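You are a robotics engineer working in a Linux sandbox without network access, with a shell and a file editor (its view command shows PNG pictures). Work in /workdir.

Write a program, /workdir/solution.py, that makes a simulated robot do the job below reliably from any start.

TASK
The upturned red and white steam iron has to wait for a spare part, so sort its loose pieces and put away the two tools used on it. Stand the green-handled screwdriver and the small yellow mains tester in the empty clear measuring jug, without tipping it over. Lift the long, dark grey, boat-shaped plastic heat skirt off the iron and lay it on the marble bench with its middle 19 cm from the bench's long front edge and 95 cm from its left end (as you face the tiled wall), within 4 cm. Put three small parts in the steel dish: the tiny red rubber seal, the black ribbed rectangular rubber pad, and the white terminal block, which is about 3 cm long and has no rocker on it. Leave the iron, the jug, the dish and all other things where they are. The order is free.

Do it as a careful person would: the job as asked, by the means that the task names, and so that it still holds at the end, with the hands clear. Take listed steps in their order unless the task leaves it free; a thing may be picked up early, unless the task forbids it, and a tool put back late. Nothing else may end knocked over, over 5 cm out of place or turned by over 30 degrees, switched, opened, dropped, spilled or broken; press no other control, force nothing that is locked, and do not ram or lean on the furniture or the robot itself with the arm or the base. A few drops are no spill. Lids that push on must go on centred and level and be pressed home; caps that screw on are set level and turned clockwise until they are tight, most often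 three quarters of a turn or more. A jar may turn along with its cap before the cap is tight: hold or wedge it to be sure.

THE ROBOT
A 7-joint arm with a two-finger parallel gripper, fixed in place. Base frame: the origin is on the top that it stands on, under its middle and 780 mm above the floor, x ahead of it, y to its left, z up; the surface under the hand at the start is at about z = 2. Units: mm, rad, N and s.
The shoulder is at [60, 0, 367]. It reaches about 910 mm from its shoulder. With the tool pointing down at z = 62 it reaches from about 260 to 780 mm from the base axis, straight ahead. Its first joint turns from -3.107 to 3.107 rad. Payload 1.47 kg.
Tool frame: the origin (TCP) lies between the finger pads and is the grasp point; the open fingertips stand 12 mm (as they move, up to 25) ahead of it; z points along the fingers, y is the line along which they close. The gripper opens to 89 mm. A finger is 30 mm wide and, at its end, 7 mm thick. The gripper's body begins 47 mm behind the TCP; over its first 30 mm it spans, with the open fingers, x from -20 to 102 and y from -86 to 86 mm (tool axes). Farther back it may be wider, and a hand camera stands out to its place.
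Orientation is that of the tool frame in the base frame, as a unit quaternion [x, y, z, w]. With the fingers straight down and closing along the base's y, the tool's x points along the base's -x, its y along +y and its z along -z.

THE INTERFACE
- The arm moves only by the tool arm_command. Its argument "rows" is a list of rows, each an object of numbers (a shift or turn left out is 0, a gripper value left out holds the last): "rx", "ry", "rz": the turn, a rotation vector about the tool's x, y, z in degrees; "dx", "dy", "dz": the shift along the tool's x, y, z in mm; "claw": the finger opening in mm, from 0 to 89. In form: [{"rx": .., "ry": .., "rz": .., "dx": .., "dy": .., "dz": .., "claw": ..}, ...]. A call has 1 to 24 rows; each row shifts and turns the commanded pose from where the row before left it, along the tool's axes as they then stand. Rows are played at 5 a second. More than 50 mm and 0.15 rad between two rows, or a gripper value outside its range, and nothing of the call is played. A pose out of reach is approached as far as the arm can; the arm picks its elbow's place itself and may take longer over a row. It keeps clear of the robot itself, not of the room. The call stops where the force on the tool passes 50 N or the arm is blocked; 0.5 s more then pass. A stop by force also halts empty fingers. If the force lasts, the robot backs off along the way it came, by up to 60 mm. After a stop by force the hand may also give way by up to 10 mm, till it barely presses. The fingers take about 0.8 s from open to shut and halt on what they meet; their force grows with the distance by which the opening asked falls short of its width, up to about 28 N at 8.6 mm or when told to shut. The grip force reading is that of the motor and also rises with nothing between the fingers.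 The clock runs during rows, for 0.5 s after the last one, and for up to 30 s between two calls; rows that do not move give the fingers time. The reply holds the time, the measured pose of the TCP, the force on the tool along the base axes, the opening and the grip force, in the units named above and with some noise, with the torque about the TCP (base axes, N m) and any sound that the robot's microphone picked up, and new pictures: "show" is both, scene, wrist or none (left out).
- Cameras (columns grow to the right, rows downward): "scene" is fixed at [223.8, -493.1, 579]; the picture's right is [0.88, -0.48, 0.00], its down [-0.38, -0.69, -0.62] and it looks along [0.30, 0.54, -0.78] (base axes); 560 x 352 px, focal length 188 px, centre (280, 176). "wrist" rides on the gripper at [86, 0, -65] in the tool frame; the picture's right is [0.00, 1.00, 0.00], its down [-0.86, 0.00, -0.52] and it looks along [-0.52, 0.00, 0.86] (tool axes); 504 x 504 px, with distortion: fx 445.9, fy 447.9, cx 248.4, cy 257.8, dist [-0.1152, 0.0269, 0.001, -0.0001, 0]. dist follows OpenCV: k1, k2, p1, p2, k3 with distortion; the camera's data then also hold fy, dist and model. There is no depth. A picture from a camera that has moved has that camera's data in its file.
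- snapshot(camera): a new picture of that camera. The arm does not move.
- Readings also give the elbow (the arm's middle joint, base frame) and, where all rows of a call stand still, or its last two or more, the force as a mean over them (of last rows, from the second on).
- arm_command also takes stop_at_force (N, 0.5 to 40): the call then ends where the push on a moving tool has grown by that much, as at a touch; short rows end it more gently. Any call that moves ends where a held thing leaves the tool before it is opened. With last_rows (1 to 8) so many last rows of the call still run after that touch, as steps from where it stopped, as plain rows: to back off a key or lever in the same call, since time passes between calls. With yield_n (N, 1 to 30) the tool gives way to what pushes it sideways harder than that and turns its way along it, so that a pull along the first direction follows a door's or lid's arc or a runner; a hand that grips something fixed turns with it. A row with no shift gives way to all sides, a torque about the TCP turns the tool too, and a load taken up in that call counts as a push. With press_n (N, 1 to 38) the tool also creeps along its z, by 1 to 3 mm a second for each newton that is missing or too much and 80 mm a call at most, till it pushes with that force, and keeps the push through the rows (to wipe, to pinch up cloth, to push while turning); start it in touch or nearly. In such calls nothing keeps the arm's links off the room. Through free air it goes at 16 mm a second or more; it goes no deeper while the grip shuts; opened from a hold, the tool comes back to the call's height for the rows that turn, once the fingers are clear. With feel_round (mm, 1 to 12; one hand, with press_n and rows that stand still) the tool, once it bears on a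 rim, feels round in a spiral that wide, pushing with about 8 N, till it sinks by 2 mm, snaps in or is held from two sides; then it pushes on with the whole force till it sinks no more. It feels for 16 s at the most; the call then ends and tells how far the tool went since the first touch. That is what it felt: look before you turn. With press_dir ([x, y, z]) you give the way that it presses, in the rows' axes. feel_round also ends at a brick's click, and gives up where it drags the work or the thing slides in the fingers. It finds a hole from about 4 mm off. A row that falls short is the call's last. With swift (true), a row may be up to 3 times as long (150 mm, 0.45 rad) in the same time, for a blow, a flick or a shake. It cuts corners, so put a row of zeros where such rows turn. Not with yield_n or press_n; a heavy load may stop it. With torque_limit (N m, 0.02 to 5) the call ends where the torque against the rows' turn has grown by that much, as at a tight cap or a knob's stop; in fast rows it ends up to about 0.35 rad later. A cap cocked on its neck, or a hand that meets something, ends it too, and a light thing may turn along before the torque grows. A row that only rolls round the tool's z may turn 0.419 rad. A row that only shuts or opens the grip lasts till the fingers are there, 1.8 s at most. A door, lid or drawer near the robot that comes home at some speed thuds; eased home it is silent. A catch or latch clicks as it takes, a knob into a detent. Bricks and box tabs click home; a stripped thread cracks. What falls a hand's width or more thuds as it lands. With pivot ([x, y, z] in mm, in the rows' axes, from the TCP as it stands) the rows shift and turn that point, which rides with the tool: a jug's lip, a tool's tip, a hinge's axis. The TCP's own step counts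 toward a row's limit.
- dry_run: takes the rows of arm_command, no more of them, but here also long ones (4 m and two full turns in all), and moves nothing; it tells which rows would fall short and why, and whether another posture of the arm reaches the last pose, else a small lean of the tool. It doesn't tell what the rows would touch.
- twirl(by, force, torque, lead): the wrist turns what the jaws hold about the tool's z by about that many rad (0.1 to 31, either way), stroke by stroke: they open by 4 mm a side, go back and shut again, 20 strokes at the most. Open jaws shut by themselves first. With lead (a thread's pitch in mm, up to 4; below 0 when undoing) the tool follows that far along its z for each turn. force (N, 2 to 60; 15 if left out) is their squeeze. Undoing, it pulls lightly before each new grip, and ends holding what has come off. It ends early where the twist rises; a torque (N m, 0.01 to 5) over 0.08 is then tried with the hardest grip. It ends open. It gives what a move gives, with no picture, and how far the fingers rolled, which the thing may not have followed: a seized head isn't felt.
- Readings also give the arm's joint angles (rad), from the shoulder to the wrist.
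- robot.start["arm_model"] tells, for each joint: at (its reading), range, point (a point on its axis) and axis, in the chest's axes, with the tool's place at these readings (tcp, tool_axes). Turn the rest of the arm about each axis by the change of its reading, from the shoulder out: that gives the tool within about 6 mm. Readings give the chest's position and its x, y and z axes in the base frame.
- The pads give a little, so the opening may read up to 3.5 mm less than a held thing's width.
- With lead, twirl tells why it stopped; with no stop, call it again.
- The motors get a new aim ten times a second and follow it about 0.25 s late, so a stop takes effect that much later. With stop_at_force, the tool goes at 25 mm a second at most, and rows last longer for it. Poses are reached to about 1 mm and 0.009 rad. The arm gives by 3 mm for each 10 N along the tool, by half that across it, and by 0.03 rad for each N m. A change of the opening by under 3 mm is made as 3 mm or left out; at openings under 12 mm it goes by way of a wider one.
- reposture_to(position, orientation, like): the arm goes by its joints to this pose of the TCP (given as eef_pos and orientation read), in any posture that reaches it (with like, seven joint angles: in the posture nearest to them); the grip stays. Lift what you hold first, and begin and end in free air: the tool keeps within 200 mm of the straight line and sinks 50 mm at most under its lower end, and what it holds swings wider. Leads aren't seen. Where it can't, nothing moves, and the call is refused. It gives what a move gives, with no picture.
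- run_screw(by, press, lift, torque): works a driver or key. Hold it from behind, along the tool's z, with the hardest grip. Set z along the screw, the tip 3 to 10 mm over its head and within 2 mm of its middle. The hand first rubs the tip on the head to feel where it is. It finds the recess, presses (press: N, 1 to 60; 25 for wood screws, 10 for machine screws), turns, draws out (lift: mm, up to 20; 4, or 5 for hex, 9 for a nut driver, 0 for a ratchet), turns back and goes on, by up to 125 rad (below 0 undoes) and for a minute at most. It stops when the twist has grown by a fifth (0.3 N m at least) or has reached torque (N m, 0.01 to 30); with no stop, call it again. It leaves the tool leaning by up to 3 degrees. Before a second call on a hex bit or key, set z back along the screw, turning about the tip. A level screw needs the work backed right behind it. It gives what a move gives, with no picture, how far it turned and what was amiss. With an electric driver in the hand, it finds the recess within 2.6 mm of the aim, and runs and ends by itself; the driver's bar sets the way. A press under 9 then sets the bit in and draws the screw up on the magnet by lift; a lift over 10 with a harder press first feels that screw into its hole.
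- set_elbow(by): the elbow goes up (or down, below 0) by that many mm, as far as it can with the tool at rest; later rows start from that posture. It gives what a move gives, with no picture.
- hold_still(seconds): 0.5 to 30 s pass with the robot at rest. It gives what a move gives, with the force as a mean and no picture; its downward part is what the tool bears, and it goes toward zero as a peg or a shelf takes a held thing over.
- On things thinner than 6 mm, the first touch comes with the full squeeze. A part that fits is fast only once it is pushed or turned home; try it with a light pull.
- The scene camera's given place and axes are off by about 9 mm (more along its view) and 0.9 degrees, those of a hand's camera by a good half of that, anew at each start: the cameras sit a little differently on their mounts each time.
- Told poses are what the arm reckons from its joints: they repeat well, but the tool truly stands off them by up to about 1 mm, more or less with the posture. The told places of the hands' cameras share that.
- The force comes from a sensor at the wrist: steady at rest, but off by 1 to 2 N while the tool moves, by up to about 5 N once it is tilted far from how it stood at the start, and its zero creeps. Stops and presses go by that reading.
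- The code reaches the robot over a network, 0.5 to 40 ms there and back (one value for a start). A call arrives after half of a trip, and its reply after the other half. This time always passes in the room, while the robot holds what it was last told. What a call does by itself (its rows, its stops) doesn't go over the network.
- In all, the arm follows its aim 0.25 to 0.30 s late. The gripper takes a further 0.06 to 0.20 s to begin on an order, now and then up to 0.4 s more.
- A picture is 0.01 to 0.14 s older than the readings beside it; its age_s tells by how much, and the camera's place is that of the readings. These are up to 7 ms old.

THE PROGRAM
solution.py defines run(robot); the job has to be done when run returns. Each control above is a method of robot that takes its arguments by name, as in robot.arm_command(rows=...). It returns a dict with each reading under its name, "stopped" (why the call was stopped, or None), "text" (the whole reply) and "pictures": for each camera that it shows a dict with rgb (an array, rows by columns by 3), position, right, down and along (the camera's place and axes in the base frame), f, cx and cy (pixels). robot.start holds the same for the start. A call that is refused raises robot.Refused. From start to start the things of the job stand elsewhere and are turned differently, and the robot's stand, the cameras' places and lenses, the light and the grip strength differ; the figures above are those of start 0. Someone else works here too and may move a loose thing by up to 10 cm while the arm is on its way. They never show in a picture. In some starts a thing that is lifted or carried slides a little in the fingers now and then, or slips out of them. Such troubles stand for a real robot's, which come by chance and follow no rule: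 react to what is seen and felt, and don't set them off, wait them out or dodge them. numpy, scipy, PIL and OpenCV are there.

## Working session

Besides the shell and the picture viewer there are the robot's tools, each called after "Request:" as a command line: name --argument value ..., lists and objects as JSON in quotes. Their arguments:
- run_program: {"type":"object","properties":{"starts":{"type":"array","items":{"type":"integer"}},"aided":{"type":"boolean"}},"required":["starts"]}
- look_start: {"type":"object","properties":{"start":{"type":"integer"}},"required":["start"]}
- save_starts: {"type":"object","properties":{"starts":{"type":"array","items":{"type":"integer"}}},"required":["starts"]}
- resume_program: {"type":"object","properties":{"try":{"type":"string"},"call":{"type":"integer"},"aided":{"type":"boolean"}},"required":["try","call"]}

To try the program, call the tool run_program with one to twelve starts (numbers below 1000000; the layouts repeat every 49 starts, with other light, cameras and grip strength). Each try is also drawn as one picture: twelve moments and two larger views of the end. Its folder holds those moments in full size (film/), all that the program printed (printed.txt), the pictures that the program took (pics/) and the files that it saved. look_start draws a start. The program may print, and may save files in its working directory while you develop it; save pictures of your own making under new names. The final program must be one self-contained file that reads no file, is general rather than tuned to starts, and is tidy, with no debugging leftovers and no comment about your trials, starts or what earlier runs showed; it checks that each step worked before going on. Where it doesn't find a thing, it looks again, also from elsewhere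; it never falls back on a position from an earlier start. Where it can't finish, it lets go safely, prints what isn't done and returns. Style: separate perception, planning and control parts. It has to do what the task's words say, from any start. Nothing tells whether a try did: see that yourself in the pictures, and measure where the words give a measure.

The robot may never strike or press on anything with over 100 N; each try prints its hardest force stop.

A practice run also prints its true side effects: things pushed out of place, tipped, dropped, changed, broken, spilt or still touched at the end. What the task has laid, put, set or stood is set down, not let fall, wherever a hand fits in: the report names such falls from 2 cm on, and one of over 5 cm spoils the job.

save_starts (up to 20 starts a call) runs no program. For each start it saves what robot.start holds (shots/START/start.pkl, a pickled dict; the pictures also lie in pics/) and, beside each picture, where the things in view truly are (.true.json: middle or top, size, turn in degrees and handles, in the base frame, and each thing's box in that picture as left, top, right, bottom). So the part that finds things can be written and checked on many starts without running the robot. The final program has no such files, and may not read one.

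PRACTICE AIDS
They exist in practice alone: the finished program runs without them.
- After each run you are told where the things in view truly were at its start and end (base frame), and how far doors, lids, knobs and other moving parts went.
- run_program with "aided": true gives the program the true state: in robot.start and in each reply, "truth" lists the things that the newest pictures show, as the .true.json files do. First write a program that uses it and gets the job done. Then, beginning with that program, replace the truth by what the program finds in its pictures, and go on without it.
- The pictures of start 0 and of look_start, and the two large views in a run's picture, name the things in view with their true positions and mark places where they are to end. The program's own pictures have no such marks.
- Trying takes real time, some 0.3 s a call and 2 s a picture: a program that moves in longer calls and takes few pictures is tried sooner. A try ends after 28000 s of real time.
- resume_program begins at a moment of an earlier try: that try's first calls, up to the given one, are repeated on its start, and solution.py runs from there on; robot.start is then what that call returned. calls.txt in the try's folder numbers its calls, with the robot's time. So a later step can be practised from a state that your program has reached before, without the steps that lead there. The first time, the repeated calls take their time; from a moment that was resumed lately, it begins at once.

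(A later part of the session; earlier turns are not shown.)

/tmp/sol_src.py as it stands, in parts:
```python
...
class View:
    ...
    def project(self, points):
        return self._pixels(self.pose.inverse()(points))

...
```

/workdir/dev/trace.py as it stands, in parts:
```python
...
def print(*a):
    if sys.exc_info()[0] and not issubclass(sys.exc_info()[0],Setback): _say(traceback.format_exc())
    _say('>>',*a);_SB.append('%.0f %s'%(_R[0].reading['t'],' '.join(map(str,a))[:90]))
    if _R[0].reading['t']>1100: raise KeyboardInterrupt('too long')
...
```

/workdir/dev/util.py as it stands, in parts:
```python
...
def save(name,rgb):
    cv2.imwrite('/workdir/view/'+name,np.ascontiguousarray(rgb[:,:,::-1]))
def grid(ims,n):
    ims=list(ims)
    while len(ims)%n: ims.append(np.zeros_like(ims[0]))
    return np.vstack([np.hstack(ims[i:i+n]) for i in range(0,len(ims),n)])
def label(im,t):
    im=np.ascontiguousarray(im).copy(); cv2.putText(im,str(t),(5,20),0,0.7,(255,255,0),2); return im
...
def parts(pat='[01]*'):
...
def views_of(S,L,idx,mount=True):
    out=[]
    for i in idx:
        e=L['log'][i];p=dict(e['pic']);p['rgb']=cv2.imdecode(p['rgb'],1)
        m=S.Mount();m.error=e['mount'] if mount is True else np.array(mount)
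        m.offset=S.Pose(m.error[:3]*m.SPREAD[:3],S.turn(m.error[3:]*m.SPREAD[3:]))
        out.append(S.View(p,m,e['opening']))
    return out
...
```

Request:
run_program --starts '[309,312,316,323,324,327,330,342]' --aided true

```text
start 309: the program ran to its end; ended at 331 s after 224 calls; force stops 0; side effects: none; picture: runs/033_start309/film.png
truly, at the start (base frame, mm): green screwdriver middle [443.0, 70.0, 17.0], turned 90.0 degrees; measuring jug middle [893.0, -75.0, 75.0], turned 0.0 degrees; yellow mains tester middle [725.0, -71.0, 9.0], turned 0.0 degrees; iron heat skirt middle [584.0, 332.0, 161.0], turned 147.0 degrees; bench front strip top [700.0, -243.0, 0.0], turned 0.0 degrees; red steam seal middle [749.0, 120.0, 6.0], turned -36.0 degrees; steel parts dish middle [580.0, -47.0, 23.0], turned 92.0 degrees; black ribbed rubber pad middle [584.0, -281.0, 6.0], turned -172.0 degrees; terminal block middle [769.0, 62.0, 8.0], turned -61.0 degrees; bit case lid middle [450.0, 229.0, 39.0], turned to -0.0 degrees (shut 0.0, open 165.0); skirt's neutral contact middle [649.0, 266.0, 153.0], slid to -0.0 (shut 0.0, open 2.0); screwdriver bit case middle [442.0, 226.0, 30.0], turned 27.0 degrees; small screw middle [504.0, 194.0, 29.0], turned -150.0 degrees
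truly, at the end (base frame, mm): green screwdriver middle [891.0, -65.0, 106.0], turned -15.0 degrees; measuring jug middle [893.0, -75.0, 75.0], turned 0.0 degrees; yellow mains tester middle [907.0, -87.0, 69.0], turned -120.0 degrees; iron heat skirt middle [603.0, -188.0, 13.0], turned 6.0 degrees; bench front strip top [700.0, -243.0, 0.0], turned 0.0 degrees; steel parts dish middle [580.0, -47.0, 23.0], turned 92.0 degrees; black ribbed rubber pad middle [604.0, -47.0, 22.0], turned -90.0 degrees; terminal block middle [551.0, -56.0, 22.0], turned -59.0 degrees; black rag middle [975.0, 126.0, 19.0], its own corners [[810.0, 112.0, 5.0], [1125.0, 36.0, 5.0], [1124.0, 156.0, 5.0], [832.0, 229.0, 29.0]], 56% lying open; iron soleplate middle [685.0, 163.0, 35.0], turned -123.0 degrees
truly, parts that move: bit case lid turns from 0 (shut) to 165 (open) degrees: -0 at the start, -0 to -0 on the way, -0 at the end; skirt's neutral contact slides from 0 (shut) to 2 (open) mm: -0 at the start, -0 to -0 on the way, -0 at the end; skirt's live contact slides from 0 (shut) to 2 (open) mm: -0 at the start, -0 to -0 on the way, -0 at the end; round modem antenna turns from 85 (shut) to 95 (open) degrees: 85.1 at the start, 85.1 to 85.1 on the way, 85.1 at the end; large fibre router back antenna turns from 18 (shut) to 95 (open) degrees: 17.7 at the start, 17.7 to 17.7 on the way, 17.7 at the end; steel terminal screw turns from 0 (shut) to 1080 (open) degrees: 0 at the start, 0 to 0 on the way, 0 at the end; pliers handle turns from 0 (shut) to 32 (open) degrees: 0 at the start, 0 to 0 on the way, 0 at the end; brass terminal screw turns from 0 (shut) to 1080 (open) degrees: 360 at the start, 360 to 360 on the way, 360 at the end
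332 All is put away. cpu 62

start 312: the program ran to its end; ended at 347 s after 229 calls; force stops 0; side effects: none; picture: runs/033_start312/film.png
truly, at the start (base frame, mm): green screwdriver middle [443.0, 70.0, 17.0], turned 90.0 degrees; measuring jug middle [893.0, -75.0, 75.0], turned 0.0 degrees; yellow mains tester middle [725.0, -71.0, 9.0], turned 0.0 degrees; iron heat skirt middle [584.0, 332.0, 161.0], turned 147.0 degrees; bench front strip top [700.0, -243.0, 0.0], turned 0.0 degrees; red steam seal middle [761.0, 8.0, 6.0], turned 173.0 degrees; steel parts dish middle [560.0, -20.0, 23.0], turned 0.0 degrees; black ribbed rubber pad middle [632.0, -199.0, 6.0], turned 158.0 degrees; terminal block middle [674.0, 45.0, 8.0], turned 80.0 degrees; bit case lid middle [450.0, 229.0, 39.0], turned to -0.0 degrees (shut 0.0, open 165.0); small screw middle [504.0, 194.0, 29.0], turned -150.0 degrees; screwdriver bit case middle [442.0, 226.0, 30.0], turned 27.0 degrees; iron heel cover middle [593.0, 192.0, 34.0], turned -22.0 degrees
truly, at the end (base frame, mm): green screwdriver middle [859.0, -77.0, 106.0], turned -82.0 degrees; measuring jug middle [893.0, -75.0, 75.0], turned 0.0 degrees; yellow mains tester middle [908.0, -90.0, 70.0], turned -118.0 degrees; iron heat skirt middle [600.0, -184.0, 13.0], turned 174.0 degrees; bench front strip top [700.0, -243.0, 0.0], turned 0.0 degrees; steel parts dish middle [560.0, -20.0, 23.0], turned 0.0 degrees; black ribbed rubber pad middle [585.0, -21.0, 22.0], turned -90.0 degrees; terminal block middle [536.0, -36.0, 22.0], turned 0.0 degrees; skirt's live contact middle [691.0, -173.0, 5.0], slid to -0.0 (shut 0.0, open 2.0); black rag middle [975.0, 126.0, 19.0], its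 own corners [[810.0, 112.0, 5.0], [1125.0, 36.0, 5.0], [1124.0, 156.0, 5.0], [832.0, 229.0, 29.0]], 56% lying open; iron soleplate middle [685.0, 163.0, 35.0], turned -123.0 degrees
truly, parts that move: bit case lid turns from 0 (shut) to 165 (open) degrees: -0 at the start, -0 to -0 on the way, -0 at the end; skirt's neutral contact slides from 0 (shut) to 2 (open) mm: -0 at the start, -0 to -0 on the way, -0 at the end; skirt's live contact slides from 0 (shut) to 2 (open) mm: -0 at the start, -0 to -0 on the way, -0 at the end; round modem antenna turns from 85 (shut) to 95 (open) degrees: 85.1 at the start, 85.1 to 85.1 on the way, 85.1 at the end; large fibre router back antenna turns from 18 (shut) to 95 (open) degrees: 17.7 at the start, 17.7 to 17.7 on the way, 17.7 at the end; steel terminal screw turns from 0 (shut) to 1080 (open) degrees: 0 at the start, 0 to 0 on the way, 0 at the end; pliers handle turns from 0 (shut) to 32 (open) degrees: 0 at the start, 0 to 0 on the way, 0 at the end; brass terminal screw turns from 0 (shut) to 1080 (open) degrees: 360 at the start, 360 to 360 on the way, 360 at the end
134 the red rubber seal slipped from the fingers | 347 All is put away. cpu 68

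start 316: the program ran to its end; ended at 392 s after 247 calls; force stops 0; side effects: none; picture: runs/033_start316/film.png
truly, at the start (base frame, mm): green screwdriver middle [363.0, 90.0, 17.0], turned 45.0 degrees; measuring jug middle [579.0, -331.0, 75.0], turned -45.0 degrees; yellow mains tester middle [463.0, -209.0, 9.0], turned -45.0 degrees; iron heat skirt middle [648.0, 175.0, 161.0], turned 102.0 degrees; bench front strip top [323.0, -313.0, 0.0], turned -45.0 degrees; red steam seal middle [545.0, -82.0, 6.0], turned 175.0 degrees; steel parts dish middle [349.0, -70.0, 23.0], turned -136.0 degrees; black ribbed rubber pad middle [467.0, -462.0, 6.0], turned 137.0 degrees; terminal block middle [553.0, -184.0, 8.0], turned 9.0 degrees
truly, at the end (base frame, mm): green screwdriver middle [567.0, -334.0, 105.0], turned 174.0 degrees; measuring jug middle [579.0, -331.0, 75.0], turned -45.0 degrees; yellow mains tester middle [598.0, -307.0, 70.0], turned -59.0 degrees; iron heat skirt middle [286.0, -217.0, 13.0], turned 133.0 degrees; bench front strip top [323.0, -313.0, 0.0], turned -45.0 degrees; steel parts dish middle [349.0, -70.0, 23.0], turned -136.0 degrees; black ribbed rubber pad middle [372.0, -70.0, 22.0], turned -90.0 degrees; terminal block middle [331.0, -91.0, 22.0], turned 0.0 degrees; skirt's live contact middle [362.0, -270.0, 5.0], slid to -0.0 (shut 0.0, open 2.0); black rag middle [778.0, -246.0, 19.0], its own corners [[652.0, -140.0, 5.0], [821.0, -416.0, 5.0], [905.0, -331.0, 5.0], [750.0, -72.0, 29.0]], 56% lying open; iron soleplate middle [599.0, -15.0, 35.0], turned -168.0 degrees
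truly, parts that move: steel terminal screw turns from 0 (shut) to 1080 (open) degrees: 0 at the start, 0 to 0 on the way, 0 at the end; brass terminal screw turns from 0 (shut) to 1080 (open) degrees: 360 at the start, 360 to 360 on the way, 360 at the end; large fibre router back antenna turns from 18 (shut) to 95 (open) degrees: 17.7 at the start, 17.7 to 17.7 on the way, 17.7 at the end; bit case lid turns from 0 (shut) to 165 (open) degrees: -0 at the start, -0 to -0 on the way, -0 at the end; skirt's neutral contact slides from 0 (shut) to 2 (open) mm: -0 at the start, -0 to -0 on the way, -0 at the end; skirt's live contact slides from 0 (shut) to 2 (open) mm: -0 at the start, -0 to -0 on the way, -0 at the end; round modem antenna turns from 85 (shut) to 95 (open) degrees: 85.1 at the start, 85.1 to 85.1 on the way, 85.1 at the end; top right small parts cabinet drawer slides from 0 (shut) to 125 (open) mm: 0 at the start, 0 to 0 on the way, 0 at the end
392 All is put away. cpu 93

start 323: the program ran to its end; ended at 1172 s after 898 calls; force stops 0; side effects: none; picture: runs/033_start323/film.png
truly, at the start (base frame, mm): green screwdriver middle [393.0, 70.0, 17.0], turned 90.0 degrees; measuring jug middle [843.0, -75.0, 75.0], turned 0.0 degrees; yellow mains tester middle [675.0, -71.0, 9.0], turned 0.0 degrees; iron heat skirt middle [534.0, 332.0, 161.0], turned 147.0 degrees; bench front strip top [650.0, -243.0, 0.0], turned 0.0 degrees; steel parts dish middle [510.0, -20.0, 23.0], turned 0.0 degrees; black ribbed rubber pad middle [696.0, -324.0, 6.0], turned -125.0 degrees; terminal block middle [632.0, 65.0, 8.0], turned 167.0 degrees
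truly, at the end (base frame, mm): green screwdriver middle [841.0, -80.0, 105.0], turned -123.0 degrees; measuring jug middle [843.0, -75.0, 75.0], turned 0.0 degrees; yellow mains tester middle [855.0, -57.0, 70.0], turned -59.0 degrees; iron heat skirt middle [554.0, -180.0, 13.0], turned 5.0 degrees; bench front strip top [650.0, -243.0, 0.0], turned 0.0 degrees; steel parts dish middle [510.0, -20.0, 23.0], turned 0.0 degrees; black ribbed rubber pad middle [534.0, -20.0, 22.0], turned -90.0 degrees; terminal block middle [471.0, 8.0, 29.0], turned 6.0 degrees; black rag middle [925.0, 126.0, 19.0], its own corners [[760.0, 112.0, 5.0], [1075.0, 36.0, 5.0], [1074.0, 156.0, 5.0], [782.0, 229.0, 29.0]], 56% lying open; iron soleplate middle [635.0, 163.0, 35.0], turned -123.0 degrees; steel spring clip middle [910.0, 243.0, 28.0], turned -58.0 degrees; pliers handle middle [864.0, 272.0, 32.0], turned to 0.0 degrees (shut 0.0, open 32.0); red pliers middle [876.0, 287.0, 33.0], turned 128.0 degrees; white fan capacitor middle [954.0, 259.0, 38.0], turned 54.0 degrees; long red screwdriver middle [739.0, 233.0, 36.0], turned 3.0 degrees; fan canopy middle [951.0, 327.0, 61.0], turned -72.0 degrees
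truly, parts that move: skirt's neutral contact slides from 0 (shut) to 2 (open) mm: -0 at the start, -0 to -0 on the way, -0 at the end; skirt's live contact slides from 0 (shut) to 2 (open) mm: -0 at the start, -0 to -0 on the way, -0 at the end; round modem antenna turns from 85 (shut) to 95 (open) degrees: 85.1 at the start, 85.1 to 85.1 on the way, 85.1 at the end; large fibre router back antenna turns from 18 (shut) to 95 (open) degrees: 17.7 at the start, 17.7 to 17.7 on the way, 17.7 at the end; bit case lid turns from 0 (shut) to 165 (open) degrees: -0 at the start, -0 to -0 on the way, -0 at the end; pliers handle turns from 0 (shut) to 32 (open) degrees: 0 at the start, 0 to 0 on the way, 0 at the end; steel terminal screw turns from 0 (shut) to 1080 (open) degrees: 0 at the start, 0 to 0 on the way, 0 at the end; brass terminal screw turns from 0 (shut) to 1080 (open) degrees: 360 at the start, 360 to 360 on the way, 360 at the end
107 the white terminal block slipped from the fingers | 200 the white terminal block was not found | 298 the white terminal block was not found | 385 the white terminal block was not found | 712 the white terminal block was not found | 804 the white terminal block was not found | ...11 | 1172 the white terminal block was not found | ck) else repr(trouble))
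    ~~~~~^^^^^^^^^^^^^^^^^^^^^^^^^^^^^^^^^^^^^^^^^^^^^^^^^^^^^^^^^^^^
  File "solution.py", line 2221, in print
    if _R[0].reading['t']>1100: raise KeyboardInterrupt('too long')
                                ^^^^^^^^^^^^^^^^^^^^^^^^^^^^^^^^^^^
KeyboardInterrupt: too long
 cpu 238

start 324: the program ran to its end; ended at 402 s after 252 calls; force stops 0; side effects: none; picture: runs/033_start324/film.png
truly, at the start (base frame, mm): green screwdriver middle [193.0, 320.0, 17.0], turned 90.0 degrees; measuring jug middle [643.0, 175.0, 75.0], turned 0.0 degrees; yellow mains tester middle [475.0, 179.0, 9.0], turned 0.0 degrees; iron heat skirt middle [334.0, 582.0, 161.0], turned 147.0 degrees; bench front strip top [450.0, 7.0, 0.0], turned 0.0 degrees; steel parts dish middle [256.0, 209.0, 23.0], turned 179.0 degrees; black ribbed rubber pad middle [578.0, -14.0, 6.0], turned 139.0 degrees; terminal block middle [402.0, 257.0, 8.0], turned -21.0 degrees; iron soleplate middle [435.0, 413.0, 35.0], turned -123.0 degrees
truly, at the end (base frame, mm): green screwdriver middle [641.0, 169.0, 105.0], turned -123.0 degrees; measuring jug middle [643.0, 175.0, 75.0], turned 0.0 degrees; yellow mains tester middle [628.0, 206.0, 69.0], turned 0.0 degrees; iron heat skirt middle [349.0, 60.0, 13.0], turned -180.0 degrees; bench front strip top [450.0, 7.0, 0.0], turned 0.0 degrees; steel parts dish middle [256.0, 209.0, 23.0], turned 180.0 degrees; black ribbed rubber pad middle [278.0, 208.0, 22.0], turned 90.0 degrees; terminal block middle [233.0, 228.0, 22.0], turned 0.0 degrees; skirt's live contact middle [439.0, 80.0, 5.0], slid to -0.0 (shut 0.0, open 2.0); black rag middle [725.0, 376.0, 19.0], its own corners [[560.0, 362.0, 5.0], [875.0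, 286.0, 5.0], [874.0, 406.0, 5.0], [582.0, 479.0, 29.0]], 56% lying open; iron soleplate middle [435.0, 413.0, 35.0], turned -123.0 degrees
truly, parts that move: skirt's neutral contact slides from 0 (shut) to 2 (open) mm: -0 at the start, -0 to -0 on the way, -0 at the end; skirt's live contact slides from 0 (shut) to 2 (open) mm: -0 at the start, -0 to -0 on the way, -0 at the end; bit case lid turns from 0 (shut) to 165 (open) degrees: -0 at the start, -0 to -0 on the way, -0 at the end; large fibre router back antenna turns from 18 (shut) to 95 (open) degrees: 17.7 at the start, 17.7 to 17.7 on the way, 17.7 at the end; steel terminal screw turns from 0 (shut) to 1080 (open) degrees: 0 at the start, 0 to 0 on the way, 0 at the end; brass terminal screw turns from 0 (shut) to 1080 (open) degrees: 360 at the start, 360 to 360 on the way, 360 at the end; large fibre router front antenna turns from 4 (shut) to 95 (open) degrees: 4.4 at the start, 4.4 to 4.4 on the way, 4.4 at the end; pliers handle turns from 0 (shut) to 32 (open) degrees: 0 at the start, 0 to 0 on the way, 0 at the end
344 the heat skirt slipped from the fingers | 402 All is put away. cpu 97

start 327: the program ran to its end; ended at 381 s after 243 calls; force stops 0; side effects: none; picture: runs/033_start327/film.png
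truly, at the start (base frame, mm): green screwdriver middle [393.0, 70.0, 17.0], turned 90.0 degrees; measuring jug middle [843.0, -75.0, 75.0], turned 0.0 degrees; yellow mains tester middle [675.0, -71.0, 9.0], turned 0.0 degrees; iron heat skirt middle [534.0, 332.0, 161.0], turned 147.0 degrees; bench front strip top [650.0, -243.0, 0.0], turned 0.0 degrees; red steam seal middle [679.0, 50.0, 6.0], turned -154.0 degrees; steel parts dish middle [510.0, -20.0, 23.0], turned 0.0 degrees; black ribbed rubber pad middle [471.0, -336.0, 6.0], turned 71.0 degrees; terminal block middle [729.0, 42.0, 8.0], turned -17.0 degrees
truly, at the end (base frame, mm): green screwdriver middle [814.0, -68.0, 106.0], turned -156.0 degrees; measuring jug middle [843.0, -75.0, 75.0], turned 0.0 degrees; yellow mains tester middle [841.0, -82.0, 53.0], turned -20.0 degrees; iron heat skirt middle [548.0, -188.0, 13.0], turned 173.0 degrees; bench front strip top [650.0, -243.0, 0.0], turned 0.0 degrees; steel parts dish middle [510.0, -20.0, 23.0], turned 0.0 degrees; black ribbed rubber pad middle [534.0, -18.0, 22.0], turned 90.0 degrees; terminal block middle [486.0, -3.0, 22.0], turned 180.0 degrees; skirt's live contact middle [640.0, -179.0, 5.0], slid to -0.0 (shut 0.0, open 2.0); black rag middle [925.0, 126.0, 19.0], its own corners [[760.0, 112.0, 5.0], [1075.0, 36.0, 5.0], [1074.0, 156.0, 5.0], [782.0, 229.0, 29.0]], 56% lying open; iron soleplate middle [635.0, 163.0, 35.0], turned -123.0 degrees; small screw middle [827.0, 226.0, 29.0], turned -50.0 degrees
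truly, parts that move: skirt's neutral contact slides from 0 (shut) to 2 (open) mm: -0 at the start, -0 to -0 on the way, -0 at the end; skirt's live contact slides from 0 (shut) to 2 (open) mm: -0 at the start, -0 to -0 on the way, -0 at the end; round modem antenna turns from 85 (shut) to 95 (open) degrees: 85.1 at the start, 85.1 to 85.1 on the way, 85.1 at the end; large fibre router back antenna turns from 18 (shut) to 95 (open) degrees: 17.7 at the start, 17.7 to 17.7 on the way, 17.7 at the end; bit case lid turns from 0 (shut) to 165 (open) degrees: -0 at the start, -0 to -0 on the way, -0 at the end; pliers handle turns from 0 (shut) to 32 (open) degrees: 0 at the start, 0 to 0 on the way, 0 at the end; steel terminal screw turns from 0 (shut) to 1080 (open) degrees: 0 at the start, 0 to 0 on the way, 0 at the end; large fibre router front antenna turns from 4 (shut) to 95 (open) degrees: 4.4 at the start, 4.4 to 4.4 on the way, 4.4 at the end
381 All is put away. cpu 78

start 330: the program ran to its end; ended at 1121 s after 805 calls; force stops 0; side effects: none; picture: runs/033_start330/film.png
truly, at the start (base frame, mm): green screwdriver middle [193.0, 320.0, 17.0], turned 90.0 degrees; measuring jug middle [643.0, 175.0, 75.0], turned 0.0 degrees; yellow mains tester middle [475.0, 179.0, 9.0], turned 0.0 degrees; iron heat skirt middle [334.0, 582.0, 161.0], turned 147.0 degrees; bench front strip top [450.0, 7.0, 0.0], turned 0.0 degrees; red steam seal middle [415.0, 318.0, 6.0], turned 16.0 degrees; steel parts dish middle [310.0, 230.0, 23.0], turned 0.0 degrees; black ribbed rubber pad middle [347.0, 62.0, 6.0], turned -73.0 degrees; terminal block middle [534.0, 316.0, 8.0], turned 151.0 degrees
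truly, at the end (base frame, mm): green screwdriver middle [641.0, 170.0, 105.0], turned -124.0 degrees; measuring jug middle [643.0, 175.0, 75.0], turned 0.0 degrees; yellow mains tester middle [627.0, 206.0, 69.0], turned 0.0 degrees; iron heat skirt middle [323.0, 571.0, 161.0], turned 147.0 degrees; bench front strip top [450.0, 7.0, 0.0], turned 0.0 degrees; steel parts dish middle [310.0, 230.0, 23.0], turned 0.0 degrees; black ribbed rubber pad middle [291.0, 87.0, 18.0], turned -86.0 degrees; terminal block middle [334.0, 228.0, 22.0], turned 150.0 degrees; black rag middle [725.0, 376.0, 19.0], its own corners [[560.0, 362.0, 5.0], [875.0, 286.0, 5.0], [874.0, 406.0, 5.0], [582.0, 479.0, 29.0]], 56% lying open; ceiling fan motor middle [944.0, 489.0, 44.0], turned 0.0 degrees; white fan capacitor middle [754.0, 509.0, 38.0], turned 54.0 degrees; pliers handle middle [664.0, 522.0, 32.0], turned to 0.0 degrees (shut 0.0, open 32.0); red pliers middle [676.0, 537.0, 33.0], turned 128.0 degrees
truly, parts that move: skirt's neutral contact slides from 0 (shut) to 2 (open) mm: -0 at the start, -0 to -0 on the way, -0 at the end; skirt's live contact slides from 0 (shut) to 2 (open) mm: -0 at the start, -0 to -0 on the way, -0 at the end; bit case lid turns from 0 (shut) to 165 (open) degrees: -0 at the start, -0 to -0 on the way, -0 at the end; large fibre router back antenna turns from 18 (shut) to 95 (open) degrees: 17.7 at the start, 17.7 to 17.7 on the way, 17.7 at the end; steel terminal screw turns from 0 (shut) to 1080 (open) degrees: 0 at the start, 0 to 0 on the way, 0 at the end; brass terminal screw turns from 0 (shut) to 1080 (open) degrees: 360 at the start, 360 to 360 on the way, 360 at the end; pliers handle turns from 0 (shut) to 32 (open) degrees: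 0 at the start, 0 to 0 on the way, 0 at the end; round modem antenna turns from 85 (shut) to 95 (open) degrees: 85.1 at the start, 85.1 to 85.1 on the way, 85.1 at the end
68 the fingers did not close on the black rubber pad, but to 0 mm | 166 the black rubber pad was not found | 274 the black rubber pad was not found | 374 the black rubber pad was not found | 638 the heat skirt slipped from the fingers | 672 there is no clear way to go | ...12 | 1121 the black rubber pad was not found | ck) else repr(trouble))
    ~~~~~^^^^^^^^^^^^^^^^^^^^^^^^^^^^^^^^^^^^^^^^^^^^^^^^^^^^^^^^^^^^
  File "solution.py", line 2221, in print
    if _R[0].reading['t']>1100: raise KeyboardInterrupt('too long')
                                ^^^^^^^^^^^^^^^^^^^^^^^^^^^^^^^^^^^
KeyboardInterrupt: too long
 cpu 212

start 342: the program ran to its end; ended at 350 s after 231 calls; force stops 0; side effects: none; picture: runs/033_start342/film.png
truly, at the start (base frame, mm): green screwdriver middle [443.0, 70.0, 17.0], turned 90.0 degrees; measuring jug middle [893.0, -75.0, 75.0], turned 0.0 degrees; yellow mains tester middle [725.0, -71.0, 9.0], turned 0.0 degrees; iron heat skirt middle [584.0, 332.0, 161.0], turned 147.0 degrees; bench front strip top [700.0, -243.0, 0.0], turned 0.0 degrees; red steam seal middle [592.0, 81.0, 6.0], turned 73.0 degrees; steel parts dish middle [489.0, -55.0, 23.0], turned 178.0 degrees; black ribbed rubber pad middle [792.0, -225.0, 6.0], turned -111.0 degrees; terminal block middle [755.0, 67.0, 8.0], turned -165.0 degrees; large fibre router back antenna middle [420.0, 424.0, 90.0], turned to 17.7 degrees (shut 18.0, open 95.0); large fibre router middle [254.0, 335.0, 51.0], turned 50.0 degrees; large fibre router front antenna middle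 [179.0, 264.0, 58.0], turned to 4.4 degrees (shut 4.0, open 95.0); bit case lid middle [450.0, 229.0, 39.0], turned to -0.0 degrees (shut 0.0, open 165.0); screwdriver bit case middle [442.0, 226.0, 30.0], turned 27.0 degrees; skirt's neutral contact middle [649.0, 266.0, 153.0], slid to -0.0 (shut 0.0, open 2.0); skirt screw middle [409.0, 352.0, 30.0], turned -105.0 degrees
truly, at the end (base frame, mm): green screwdriver middle [876.0, -61.0, 107.0], turned -44.0 degrees; measuring jug middle [893.0, -75.0, 75.0], turned 0.0 degrees; yellow mains tester middle [909.0, -89.0, 70.0], turned -120.0 degrees; iron heat skirt middle [599.0, -184.0, 13.0], turned 179.0 degrees; bench front strip top [700.0, -243.0, 0.0], turned 0.0 degrees; steel parts dish middle [489.0, -55.0, 23.0], turned 178.0 degrees; black ribbed rubber pad middle [508.0, -57.0, 22.0], turned -90.0 degrees; terminal block middle [459.0, -42.0, 22.0], turned 180.0 degrees; skirt's live contact middle [689.0, -165.0, 5.0], slid to -0.0 (shut 0.0, open 2.0); black rag middle [975.0, 126.0, 19.0], its own corners [[810.0, 112.0, 5.0], [1125.0, 36.0, 5.0], [1124.0, 156.0, 5.0], [832.0, 229.0, 29.0]], 56% lying open; iron soleplate middle [685.0, 163.0, 35.0], turned -123.0 degrees
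truly, parts that move: large fibre router back antenna turns from 18 (shut) to 95 (open) degrees: 17.7 at the start, 17.7 to 17.7 on the way, 17.7 at the end; large fibre router front antenna turns from 4 (shut) to 95 (open) degrees: 4.4 at the start, 4.4 to 4.4 on the way, 4.4 at the end; bit case lid turns from 0 (shut) to 165 (open) degrees: -0 at the start, -0 to -0 on the way, -0 at the end; skirt's neutral contact slides from 0 (shut) to 2 (open) mm: -0 at the start, -0 to -0 on the way, -0 at the end; skirt's live contact slides from 0 (shut) to 2 (open) mm: -0 at the start, -0 to -0 on the way, -0 at the end; round modem antenna turns from 85 (shut) to 95 (open) degrees: 85.1 at the start, 85.1 to 85.1 on the way, 85.1 at the end; pliers handle turns from 0 (shut) to 32 (open) degrees: 0 at the start, 0 to 0 on the way, 0 at the end; steel terminal screw turns from 0 (shut) to 1080 (open) degrees: 0 at the start, 0 to 0 on the way, 0 at the end
350 All is put away. cpu 70
```

```bash
cd /workdir/dev; grep -n -B4 -A14 -m1 '>>' ../runs/033_start323/trace.txt | cut -c1-170; echo; grep -n -B6 -A12 -m1 '>>' ../runs/033_start330/trace.txt | cut -c1-170; echo; grep -n -B8 -A45 -m1 'skirt slipped' ../runs/033_start330/trace.txt | cut -c1-190
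```

```text
24-   97   down p(650 62 28) z(-14 3 -99) x(96 -22 -14) c3.7 q(5 47 -0 84 3 57 17) short -0.1 
25-   99   holds w 17.3 [4s]
26-  104   follow #17: (511 -21 2) 0° m0.08 ERR (1 -1) 
27-  106   !! stop stopped in row 5: the held thing left the tool; the commanded pose is now the measured one (480 -14 69) f [-0.2, 0.4, 0.4]
28:  107 >> the white terminal block slipped from the fingers
29-  113 sight white #18 x1: None 
30-  115 sight steel dish #19 x1: (511 -20 2) 0° m0.07 ERR (1 -0) 
31-  115   in dish #19 white: False 
32-  118   in dish #20 white: False 
33-  123   in dish #21 white: False 
34-  130 sight white #23 x2: None 
35-  134 leads white terminal block:  
36-  158 leads heat skirt: (534 334 150) 148° m0.41 ERR (-0 2) 
37-  158 leads white terminal block: (678 -20 2) 93° m0.91 (26.0, 11.0, 17.0) ERR (206 -26) 
38-  158 leads red rubber seal: (728 -52 2) 20° m0.25 ERR (1 0) 
39-  158 leads yellow mains tester: (676 -67 9) -91° m0.53 ERR (1 4) 
40-  158 leads green screwdriver: (393 73 16) 1° m0.38 ERR (0 3) 
41-  158 survey done, mat (240 258) edge (0 -368 -0) 0.0 mount [ 0.1 -0.2 -2.2  0.   0.1 -0.4] 
42-  164 sight white #33 x1: None 

10-   37 sight steel dish #8 x1: (309 231 2) 0° m0.25 ERR (-1 1) 
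11-   46 sight measuring jug #10 x2: (642 176 2) -1° m0.35 ERR (-1 1) 
12-   51 sight black #11 x1: (345 62 0) 108° m0.38 ERR (-2 0) 
13-   51   grasps 3 (0, 4.0, 0.3) 
14-   58   follow #12: (344 63 0) 108° m0.41 ERR (-3 1) 
15-   63   down p(345 61 25) z(-4 13 -99) x(-31 94 14) c1.8 q(26 0 -17 163 24 20 -122) short 0.1 
16:   68 >> the fingers did not close on the black rubber pad, but to 0 mm
17-   72 sight black #13 x1: None 
18-   74 sight steel dish #14 x1: (310 229 2) 0° m0.24 ERR (-0 -1) 
19-   74   in dish #14 black: False 
20-   77   in dish #15 black: False 
21-   80   in dish #16 black: False 
22-   87 sight black #18 x2: None 
23-   93 leads black rubber pad:  
24-  119 leads heat skirt: (330 583 150) 148° m0.42 ERR (-4 1) 
25-  119 leads black rubber pad:  
26-  119 leads white terminal block: (532 317 2) -29° m0.21 ERR (-2 1) | (822 452 2) 105° m0.92 ERR (288 136) | (474 226 2) 86° m0.97 (17.0, 11.0, 26.0) ERR (-60 -90) 
27-  119 leads red rubber seal: (412 316 2) -99° m0.25 ERR (-3 -2) 
28-  119 leads yellow mains tester: (473 180 9) -91° m0.48 ERR (-2 1) 

139-  611   !! off posture (-45 -1 27 116 -45 64 76) want (74 -2 -0 121 -35 29 31) 
140-  613   !! off posture (-25 2 41 114 -47 60 76) want (83 5 0 111 -50 50 75) 
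141-  621 sight heat skirt #120 x2: (333 580 151) 147° m0.15 ERR (-1 -2) 
142-  621   skirt error 532 
143-  621   grasps 3 (0, 4.0, 0.3) 
144-  628   follow #121: (334 580 151) 147° m0.15 ERR (0 -2) 
145-  634   down p(376 622 175) z(-1 -1 -100) x(89 -46 -0) c4.3 q(63 59 0 39 0 83 90) short -0.2 
146-  636   !! stop stopped in row 3: the held thing left the tool; the commanded pose is now the measured one (376 622 214) f [0.4, 0.0, 0.1]
147:  638 >> the heat skirt slipped from the fingers
148-  646 sight heat skirt #123 x2: (333 581 150) 146° m0.22 ERR (-1 -0) 
149-  646   skirt error 532 
150-  646   grasps 3 (0, 4.0, 0.3) 
151-  654   follow #124: (335 579 150) 147° m0.22 ERR (1 -2) 
152-  659   down p(376 621 177) z(2 3 -100) x(89 -46 0) c3.5 q(63 51 0 54 -0 74 91) short -1.2 
153-  661   holds w 4.3 
154-  671   down p(368 122 28) z(-1 6 -100) x(100 0 -1) c1.6 q(22 9 1 158 15 13 8) short 28.7 
155-  672 >> there is no clear way to go
156-  686   down p(376 621 177) z(2 3 -100) x(89 -46 0) c3.5 q(63 51 0 54 -0 74 91) short 3.3 
157-  697 sight heat skirt #126 x2: (328 577 151) 146° m0.14 ERR (-2 -2) 
158-  697   skirt error 529 
159-  697   grasps 3 (0, 4.0, 0.3) 
160-  704   follow #127: (330 577 151) 146° m0.14 ERR (-0 -2) 
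161-  710   down p(372 619 175) z(-1 -2 -100) x(88 -47 -0) c4.1 q(63 57 -0 43 0 82 91) short -0.7 
162-  712   holds w 4.3 
163-  723   down p(368 122 29) z(-1 7 -100) x(100 -0 -1) c1.6 q(22 9 1 158 16 13 7) short 33.8 
164-  724 >> there is no clear way to go
165-  734   down p(372 619 175) z(-1 -2 -100) x(88 -47 -0) c4.1 q(63 57 -0 43 0 82 91) short 0.4 
166-  746 sight heat skirt #129 x2: (326 571 148) 146° m0.16 ERR (-1 -2) 
167-  746   skirt error 523 
168-  746   grasps 3 (0, 4.0, 0.3) 
169-  753   follow #130: (328 572 148) 146° m0.16 ERR (1 -1) 
170-  758   down p(371 613 175) z(-3 -2 -100) x(88 -47 -1) c2.4 q(63 55 -0 46 1 81 91) short -0.8 
171-  760   holds w 4.3 
172-  771   down p(368 123 28) z(-0 0 -100) x(100 0 -0) c1.5 q(22 9 -0 157 0 14 21) short 34.3 
173-  772 >> there is no clear way to go
174-  785   down p(371 613 175) z(-3 -2 -100) x(88 -47 -1) c2.4 q(63 55 -0 46 1 81 91) short 4.0 
175-  797 sight steel dish #131 x1: (310 228 2) 0° m0.13 ERR (-0 -2) 
176-  797   in dish #131 red: (-8 28 14) m0.43 
177-  797   in dish #131 white: (23 -1 14) m0.09 
178-  804   !! off posture (35 -2 -21 136 -12 13 41) want (14 -2 -0 136 -9 13 39) 
179-  806 sight measuring jug #133 x2: (642 177 2) 2° m0.48 ERR (-1 2) 
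180-  806   in jug #133 green: tilt 28 {'centre': [641.0, 170.0, 105.0], 'tilt': 149} 
181-  806   in jug #133 yellow: tilt 14 {'centre': [627.0, 206.0, 69.0], 'tilt': 163} 
182-  810 sight black #134 x1: None 
183-  812 sight steel dish #135 x1: (310 228 2) 0° m0.13 ERR (0 -2) 
184-  812   in dish #135 black: False 
185-  816   in dish #136 black: False 
186-  819   in dish #137 black: False 
187-  825 sight black #139 x2: None 
188-  830 leads black rubber pad: (312 93 1) 95° m0.66 ERR (21 6) 
189-  833 sight black #142 x1: None 
190-  858 leads black rubber pad:  
191-  858 survey done, mat (20 258) edge (0 -120 -0) 0.0 mount [-0.3 -0.5  0.9  0.4  1.9  2.1] 
192-  866 sight black #150 x1: None 
```

```bash
cd /workdir/dev; cat parts/60_control.py; sed -n 95,160p parts/40_kinematics.py
```

```text
# ======================================================================================
# Control
# ======================================================================================

class Setback(Exception):
    """A step did not work; the job looks again and tries anew."""


class NoWay(Setback):
    """The arm has no clear way to where it should go."""


class Arm:
    """Moves the arm and the fingers, and keeps the newest readings."""

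    def __init__(self, robot):
        self.robot = robot
        self.reading = robot.start

    @property
    def pose(self):
        return Pose(np.array(self.reading["eef_pos"], float), Rotation.from_quat(self.reading["orientation"]).as_matrix())

    @property
    def q(self):
        return np.array(self.reading["joint angles"], float)

    @property
    def opening(self):
        return float(self.reading["grip_width"])

    def _note(self, reply):
        self.reading = reply
        return reply["stopped"]

    def _play(self, poses, **options):
        """Take the hand through the poses, one to a row; gives why it ended early, or None."""
        rows = []
        for last, pose in zip([self.pose] + poses, poses):
            step = last.inverse() * pose
            rows.append(dict(zip(("dx", "dy", "dz", "rx", "ry", "rz"), map(float, [*step.p, *rotvec_of(step.R) / DEG]))))
        for first in range(0, len(rows), 24):
            stop = self._note(self.robot.arm_command(rows=rows[first:first + 24], **options))
            if stop:
                return stop
        return None

    @staticmethod
    def _line(start, goal, speed):
        count = int(max(np.linalg.norm(goal.p - start.p) / (speed / 5), start.angle_to(goal) / 0.1)) + 1
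        return [start.toward(goal, (i + 1) / count) for i in range(count)]

    def glide(self, goal, speed=150.0, guard=None):
        """Move the hand in a straight line; gives why it ended early, or None."""
        return self._play(self._line(self.pose, goal, speed), **({"stop_at_force": guard} if guard else {}))

    def rub(self, goal, force):
        """Move the hand slowly over a level surface that it keeps pressing down on."""
        return self._play(self._line(self.pose, goal, 15.0), press_n=force, press_dir=(-UP @ self.pose.R).tolist())

    def swing(self, kinematics, q):
        """Go by the joints to the posture; where the robot won't, lead the hand along the same way."""
        pose = kinematics.pose(q)
        try:
            return self._note(self.robot.reposture_to(
                position=pose.p.tolist(), orientation=Rotation.from_matrix(pose.R).as_quat().tolist(), like=q.tolist()))
        except self.robot.Refused:
            marks = [self.pose] + [kinematics.pose(between) for between in np.linspace(self.q, q, 5)[1:]]
            return self._play([step for a, b in zip(marks, marks[1:]) for step in self._line(a, b, 180.0)])

    def grip(self, opening):
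        self._note(self.robot.arm_command(rows=[{"claw": float(np.clip(opening, 0, WIDE_OPEN))}]))

    def wait(self, seconds):
        self._note(self.robot.hold_still(seconds=seconds))

    def picture(self):
        return self.robot.snapshot(camera="wrist")["pictures"]["wrist"]




def gap_to_points(boxes, points):
    """The least distance from any of the boxes to any of the points; below 0 inside a box."""
    gap = np.inf
    if len(points):
        for pose, half in boxes:
            beyond = np.abs((points - pose.p) @ pose.R) - half
            outside = np.sqrt((np.maximum(beyond, 0) ** 2).sum(1))
            gap = min(gap, float((outside + np.minimum(beyond.max(1), 0)).min()))
    return gap


def lowest(boxes):
    return min(float(pose.p[2] - np.abs(pose.R[2]) @ half) for pose, half in boxes)


def gap_to_segment(a, b, points):
    if not len(points):
        return np.inf
    share = np.clip((points - a) @ (b - a) / ((b - a) @ (b - a)), 0, 1)
    return float(np.sqrt(((points - a - share[:, None] * (b - a)) ** 2).sum(1).min()))


class Obstacles:
    """Points that the hand, its load and the arm have to keep clear of."""

    STAND = np.vstack([BASE_PLATE[BASE_PLATE[:, 2] > 30], COLUMN])

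    def __init__(self, clouds):
        self.points = np.vstack([np.empty((0, 3))] + list(clouds))
        self.tree = spatial.cKDTree(self.points)

    def near(self, centre, radius):
        return self.points[self.tree.query_ball_point(centre, radius)]

    def gap(self, boxes, within=60.0):
        """The boxes' clearance, told up to the given distance."""
        return min([within] + [gap_to_points([b], self.near(b[0].p, np.linalg.norm(b[1]) + within)) for b in boxes])

    def hand_gap(self, pose, opening, load=(), within=30.0):
        """Clearance of the hand and its load; for the palm also that from the bench and the stand."""
        palm = placed(pose, palm_boxes(opening))
        front = placed(pose, finger_boxes(opening) + list(load))
        gap = min(self.gap(palm + front, within), lowest(palm) - 8)
        if np.hypot(pose.p[0], pose.p[1]) < 520:
            gap = min(gap, gap_to_points(palm + front, self.STAND) - 14)
        return gap

    def arm_gap(self, kinematics, q):
        """Clearance of the wrist and forearm from the things and the stand, and of the elbow from the mast."""
        p, R, joints, _ = (a[0] for a in kinematics.forward(q))
        elbow, wrist, flange, back = joints[3], joints[4], joints[6], p - 255 * R[:, 2]
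        points = self.near(wrist, 300)
        forearm = wrist + 0.6 * (elbow - wrist)
        links = ((flange, back, 42), (back, wrist, 48), (wrist, forearm, 55))
        gaps = [gap_to_segment(a, b, points) - r for a, b, r in links]
        gaps += [gap_to_segment(a, b, self.STAND) - r - 25 for a, b, r in links[:2]]
        gaps += [min(a[2], b[2]) - r - 10 for a, b, r in links]
        gaps += [flat_distance(joint, MAST) - 145 for joint in (joints[2], elbow, wrist)]
        return min(gaps)
```

```bash
cd /workdir/dev; export OMP_NUM_THREADS=1 OPENBLAS_NUM_THREADS=1; rm -f ../view/*; cat > t31.py <<'E'
import sys; from util import *
S=parts('[0123]*')
ims=[]
for run,name,idx,w in (('033_start323','terminal block',(18,19,20,21),70),('033_start330','black ribbed rubber pad',(12,13,17,18),130)):
  L=log(run);T={}
  for i,e in enumerate(L['log']):
    T.update(e['truth'])
    if i in idx:
        t=T[name];v=views_of(S,L,[i])[0];c=np.array(t['centre'],float)
        px=v.project(c[None])[0].astype(int)
        print(i,np.round(c),t.get('tilt'),t['yaw'],t['foot_top_z'],px,name in e['truth'])
        x,y=np.clip(px,w,503-w)
        ims.append(label(cv2.resize(v.rgb[y-w:y+w,x-w:x+w],(360,360),interpolation=cv2.INTER_CUBIC),i))
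save('a.png',grid(ims,4))
E
python t31.py
```

```text
18 [472.   6.  29.] 90 -135.0 [16.0, 42.0] [259 266] True
19 [472.   6.  29.] 90 -135.0 [16.0, 42.0] [306 292] True
20 [472.   6.  29.] 90 -135.0 [16.0, 42.0] [250 345] True
21 [472.   6.  29.] 90 -135.0 [16.0, 42.0] [319 295] True
12 [347.  62.   6.] 0 -73.0 [0.0, 12.0] [251 240] True
13 [291.  88.  18.] 90 -85.0 [0.0, 36.0] [164 195] True
17 [291.  88.  18.] 90 -85.0 [0.0, 36.0] [244 163] True
18 [291.  88.  18.] 90 -85.0 [0.0, 36.0] [143 241] True
```

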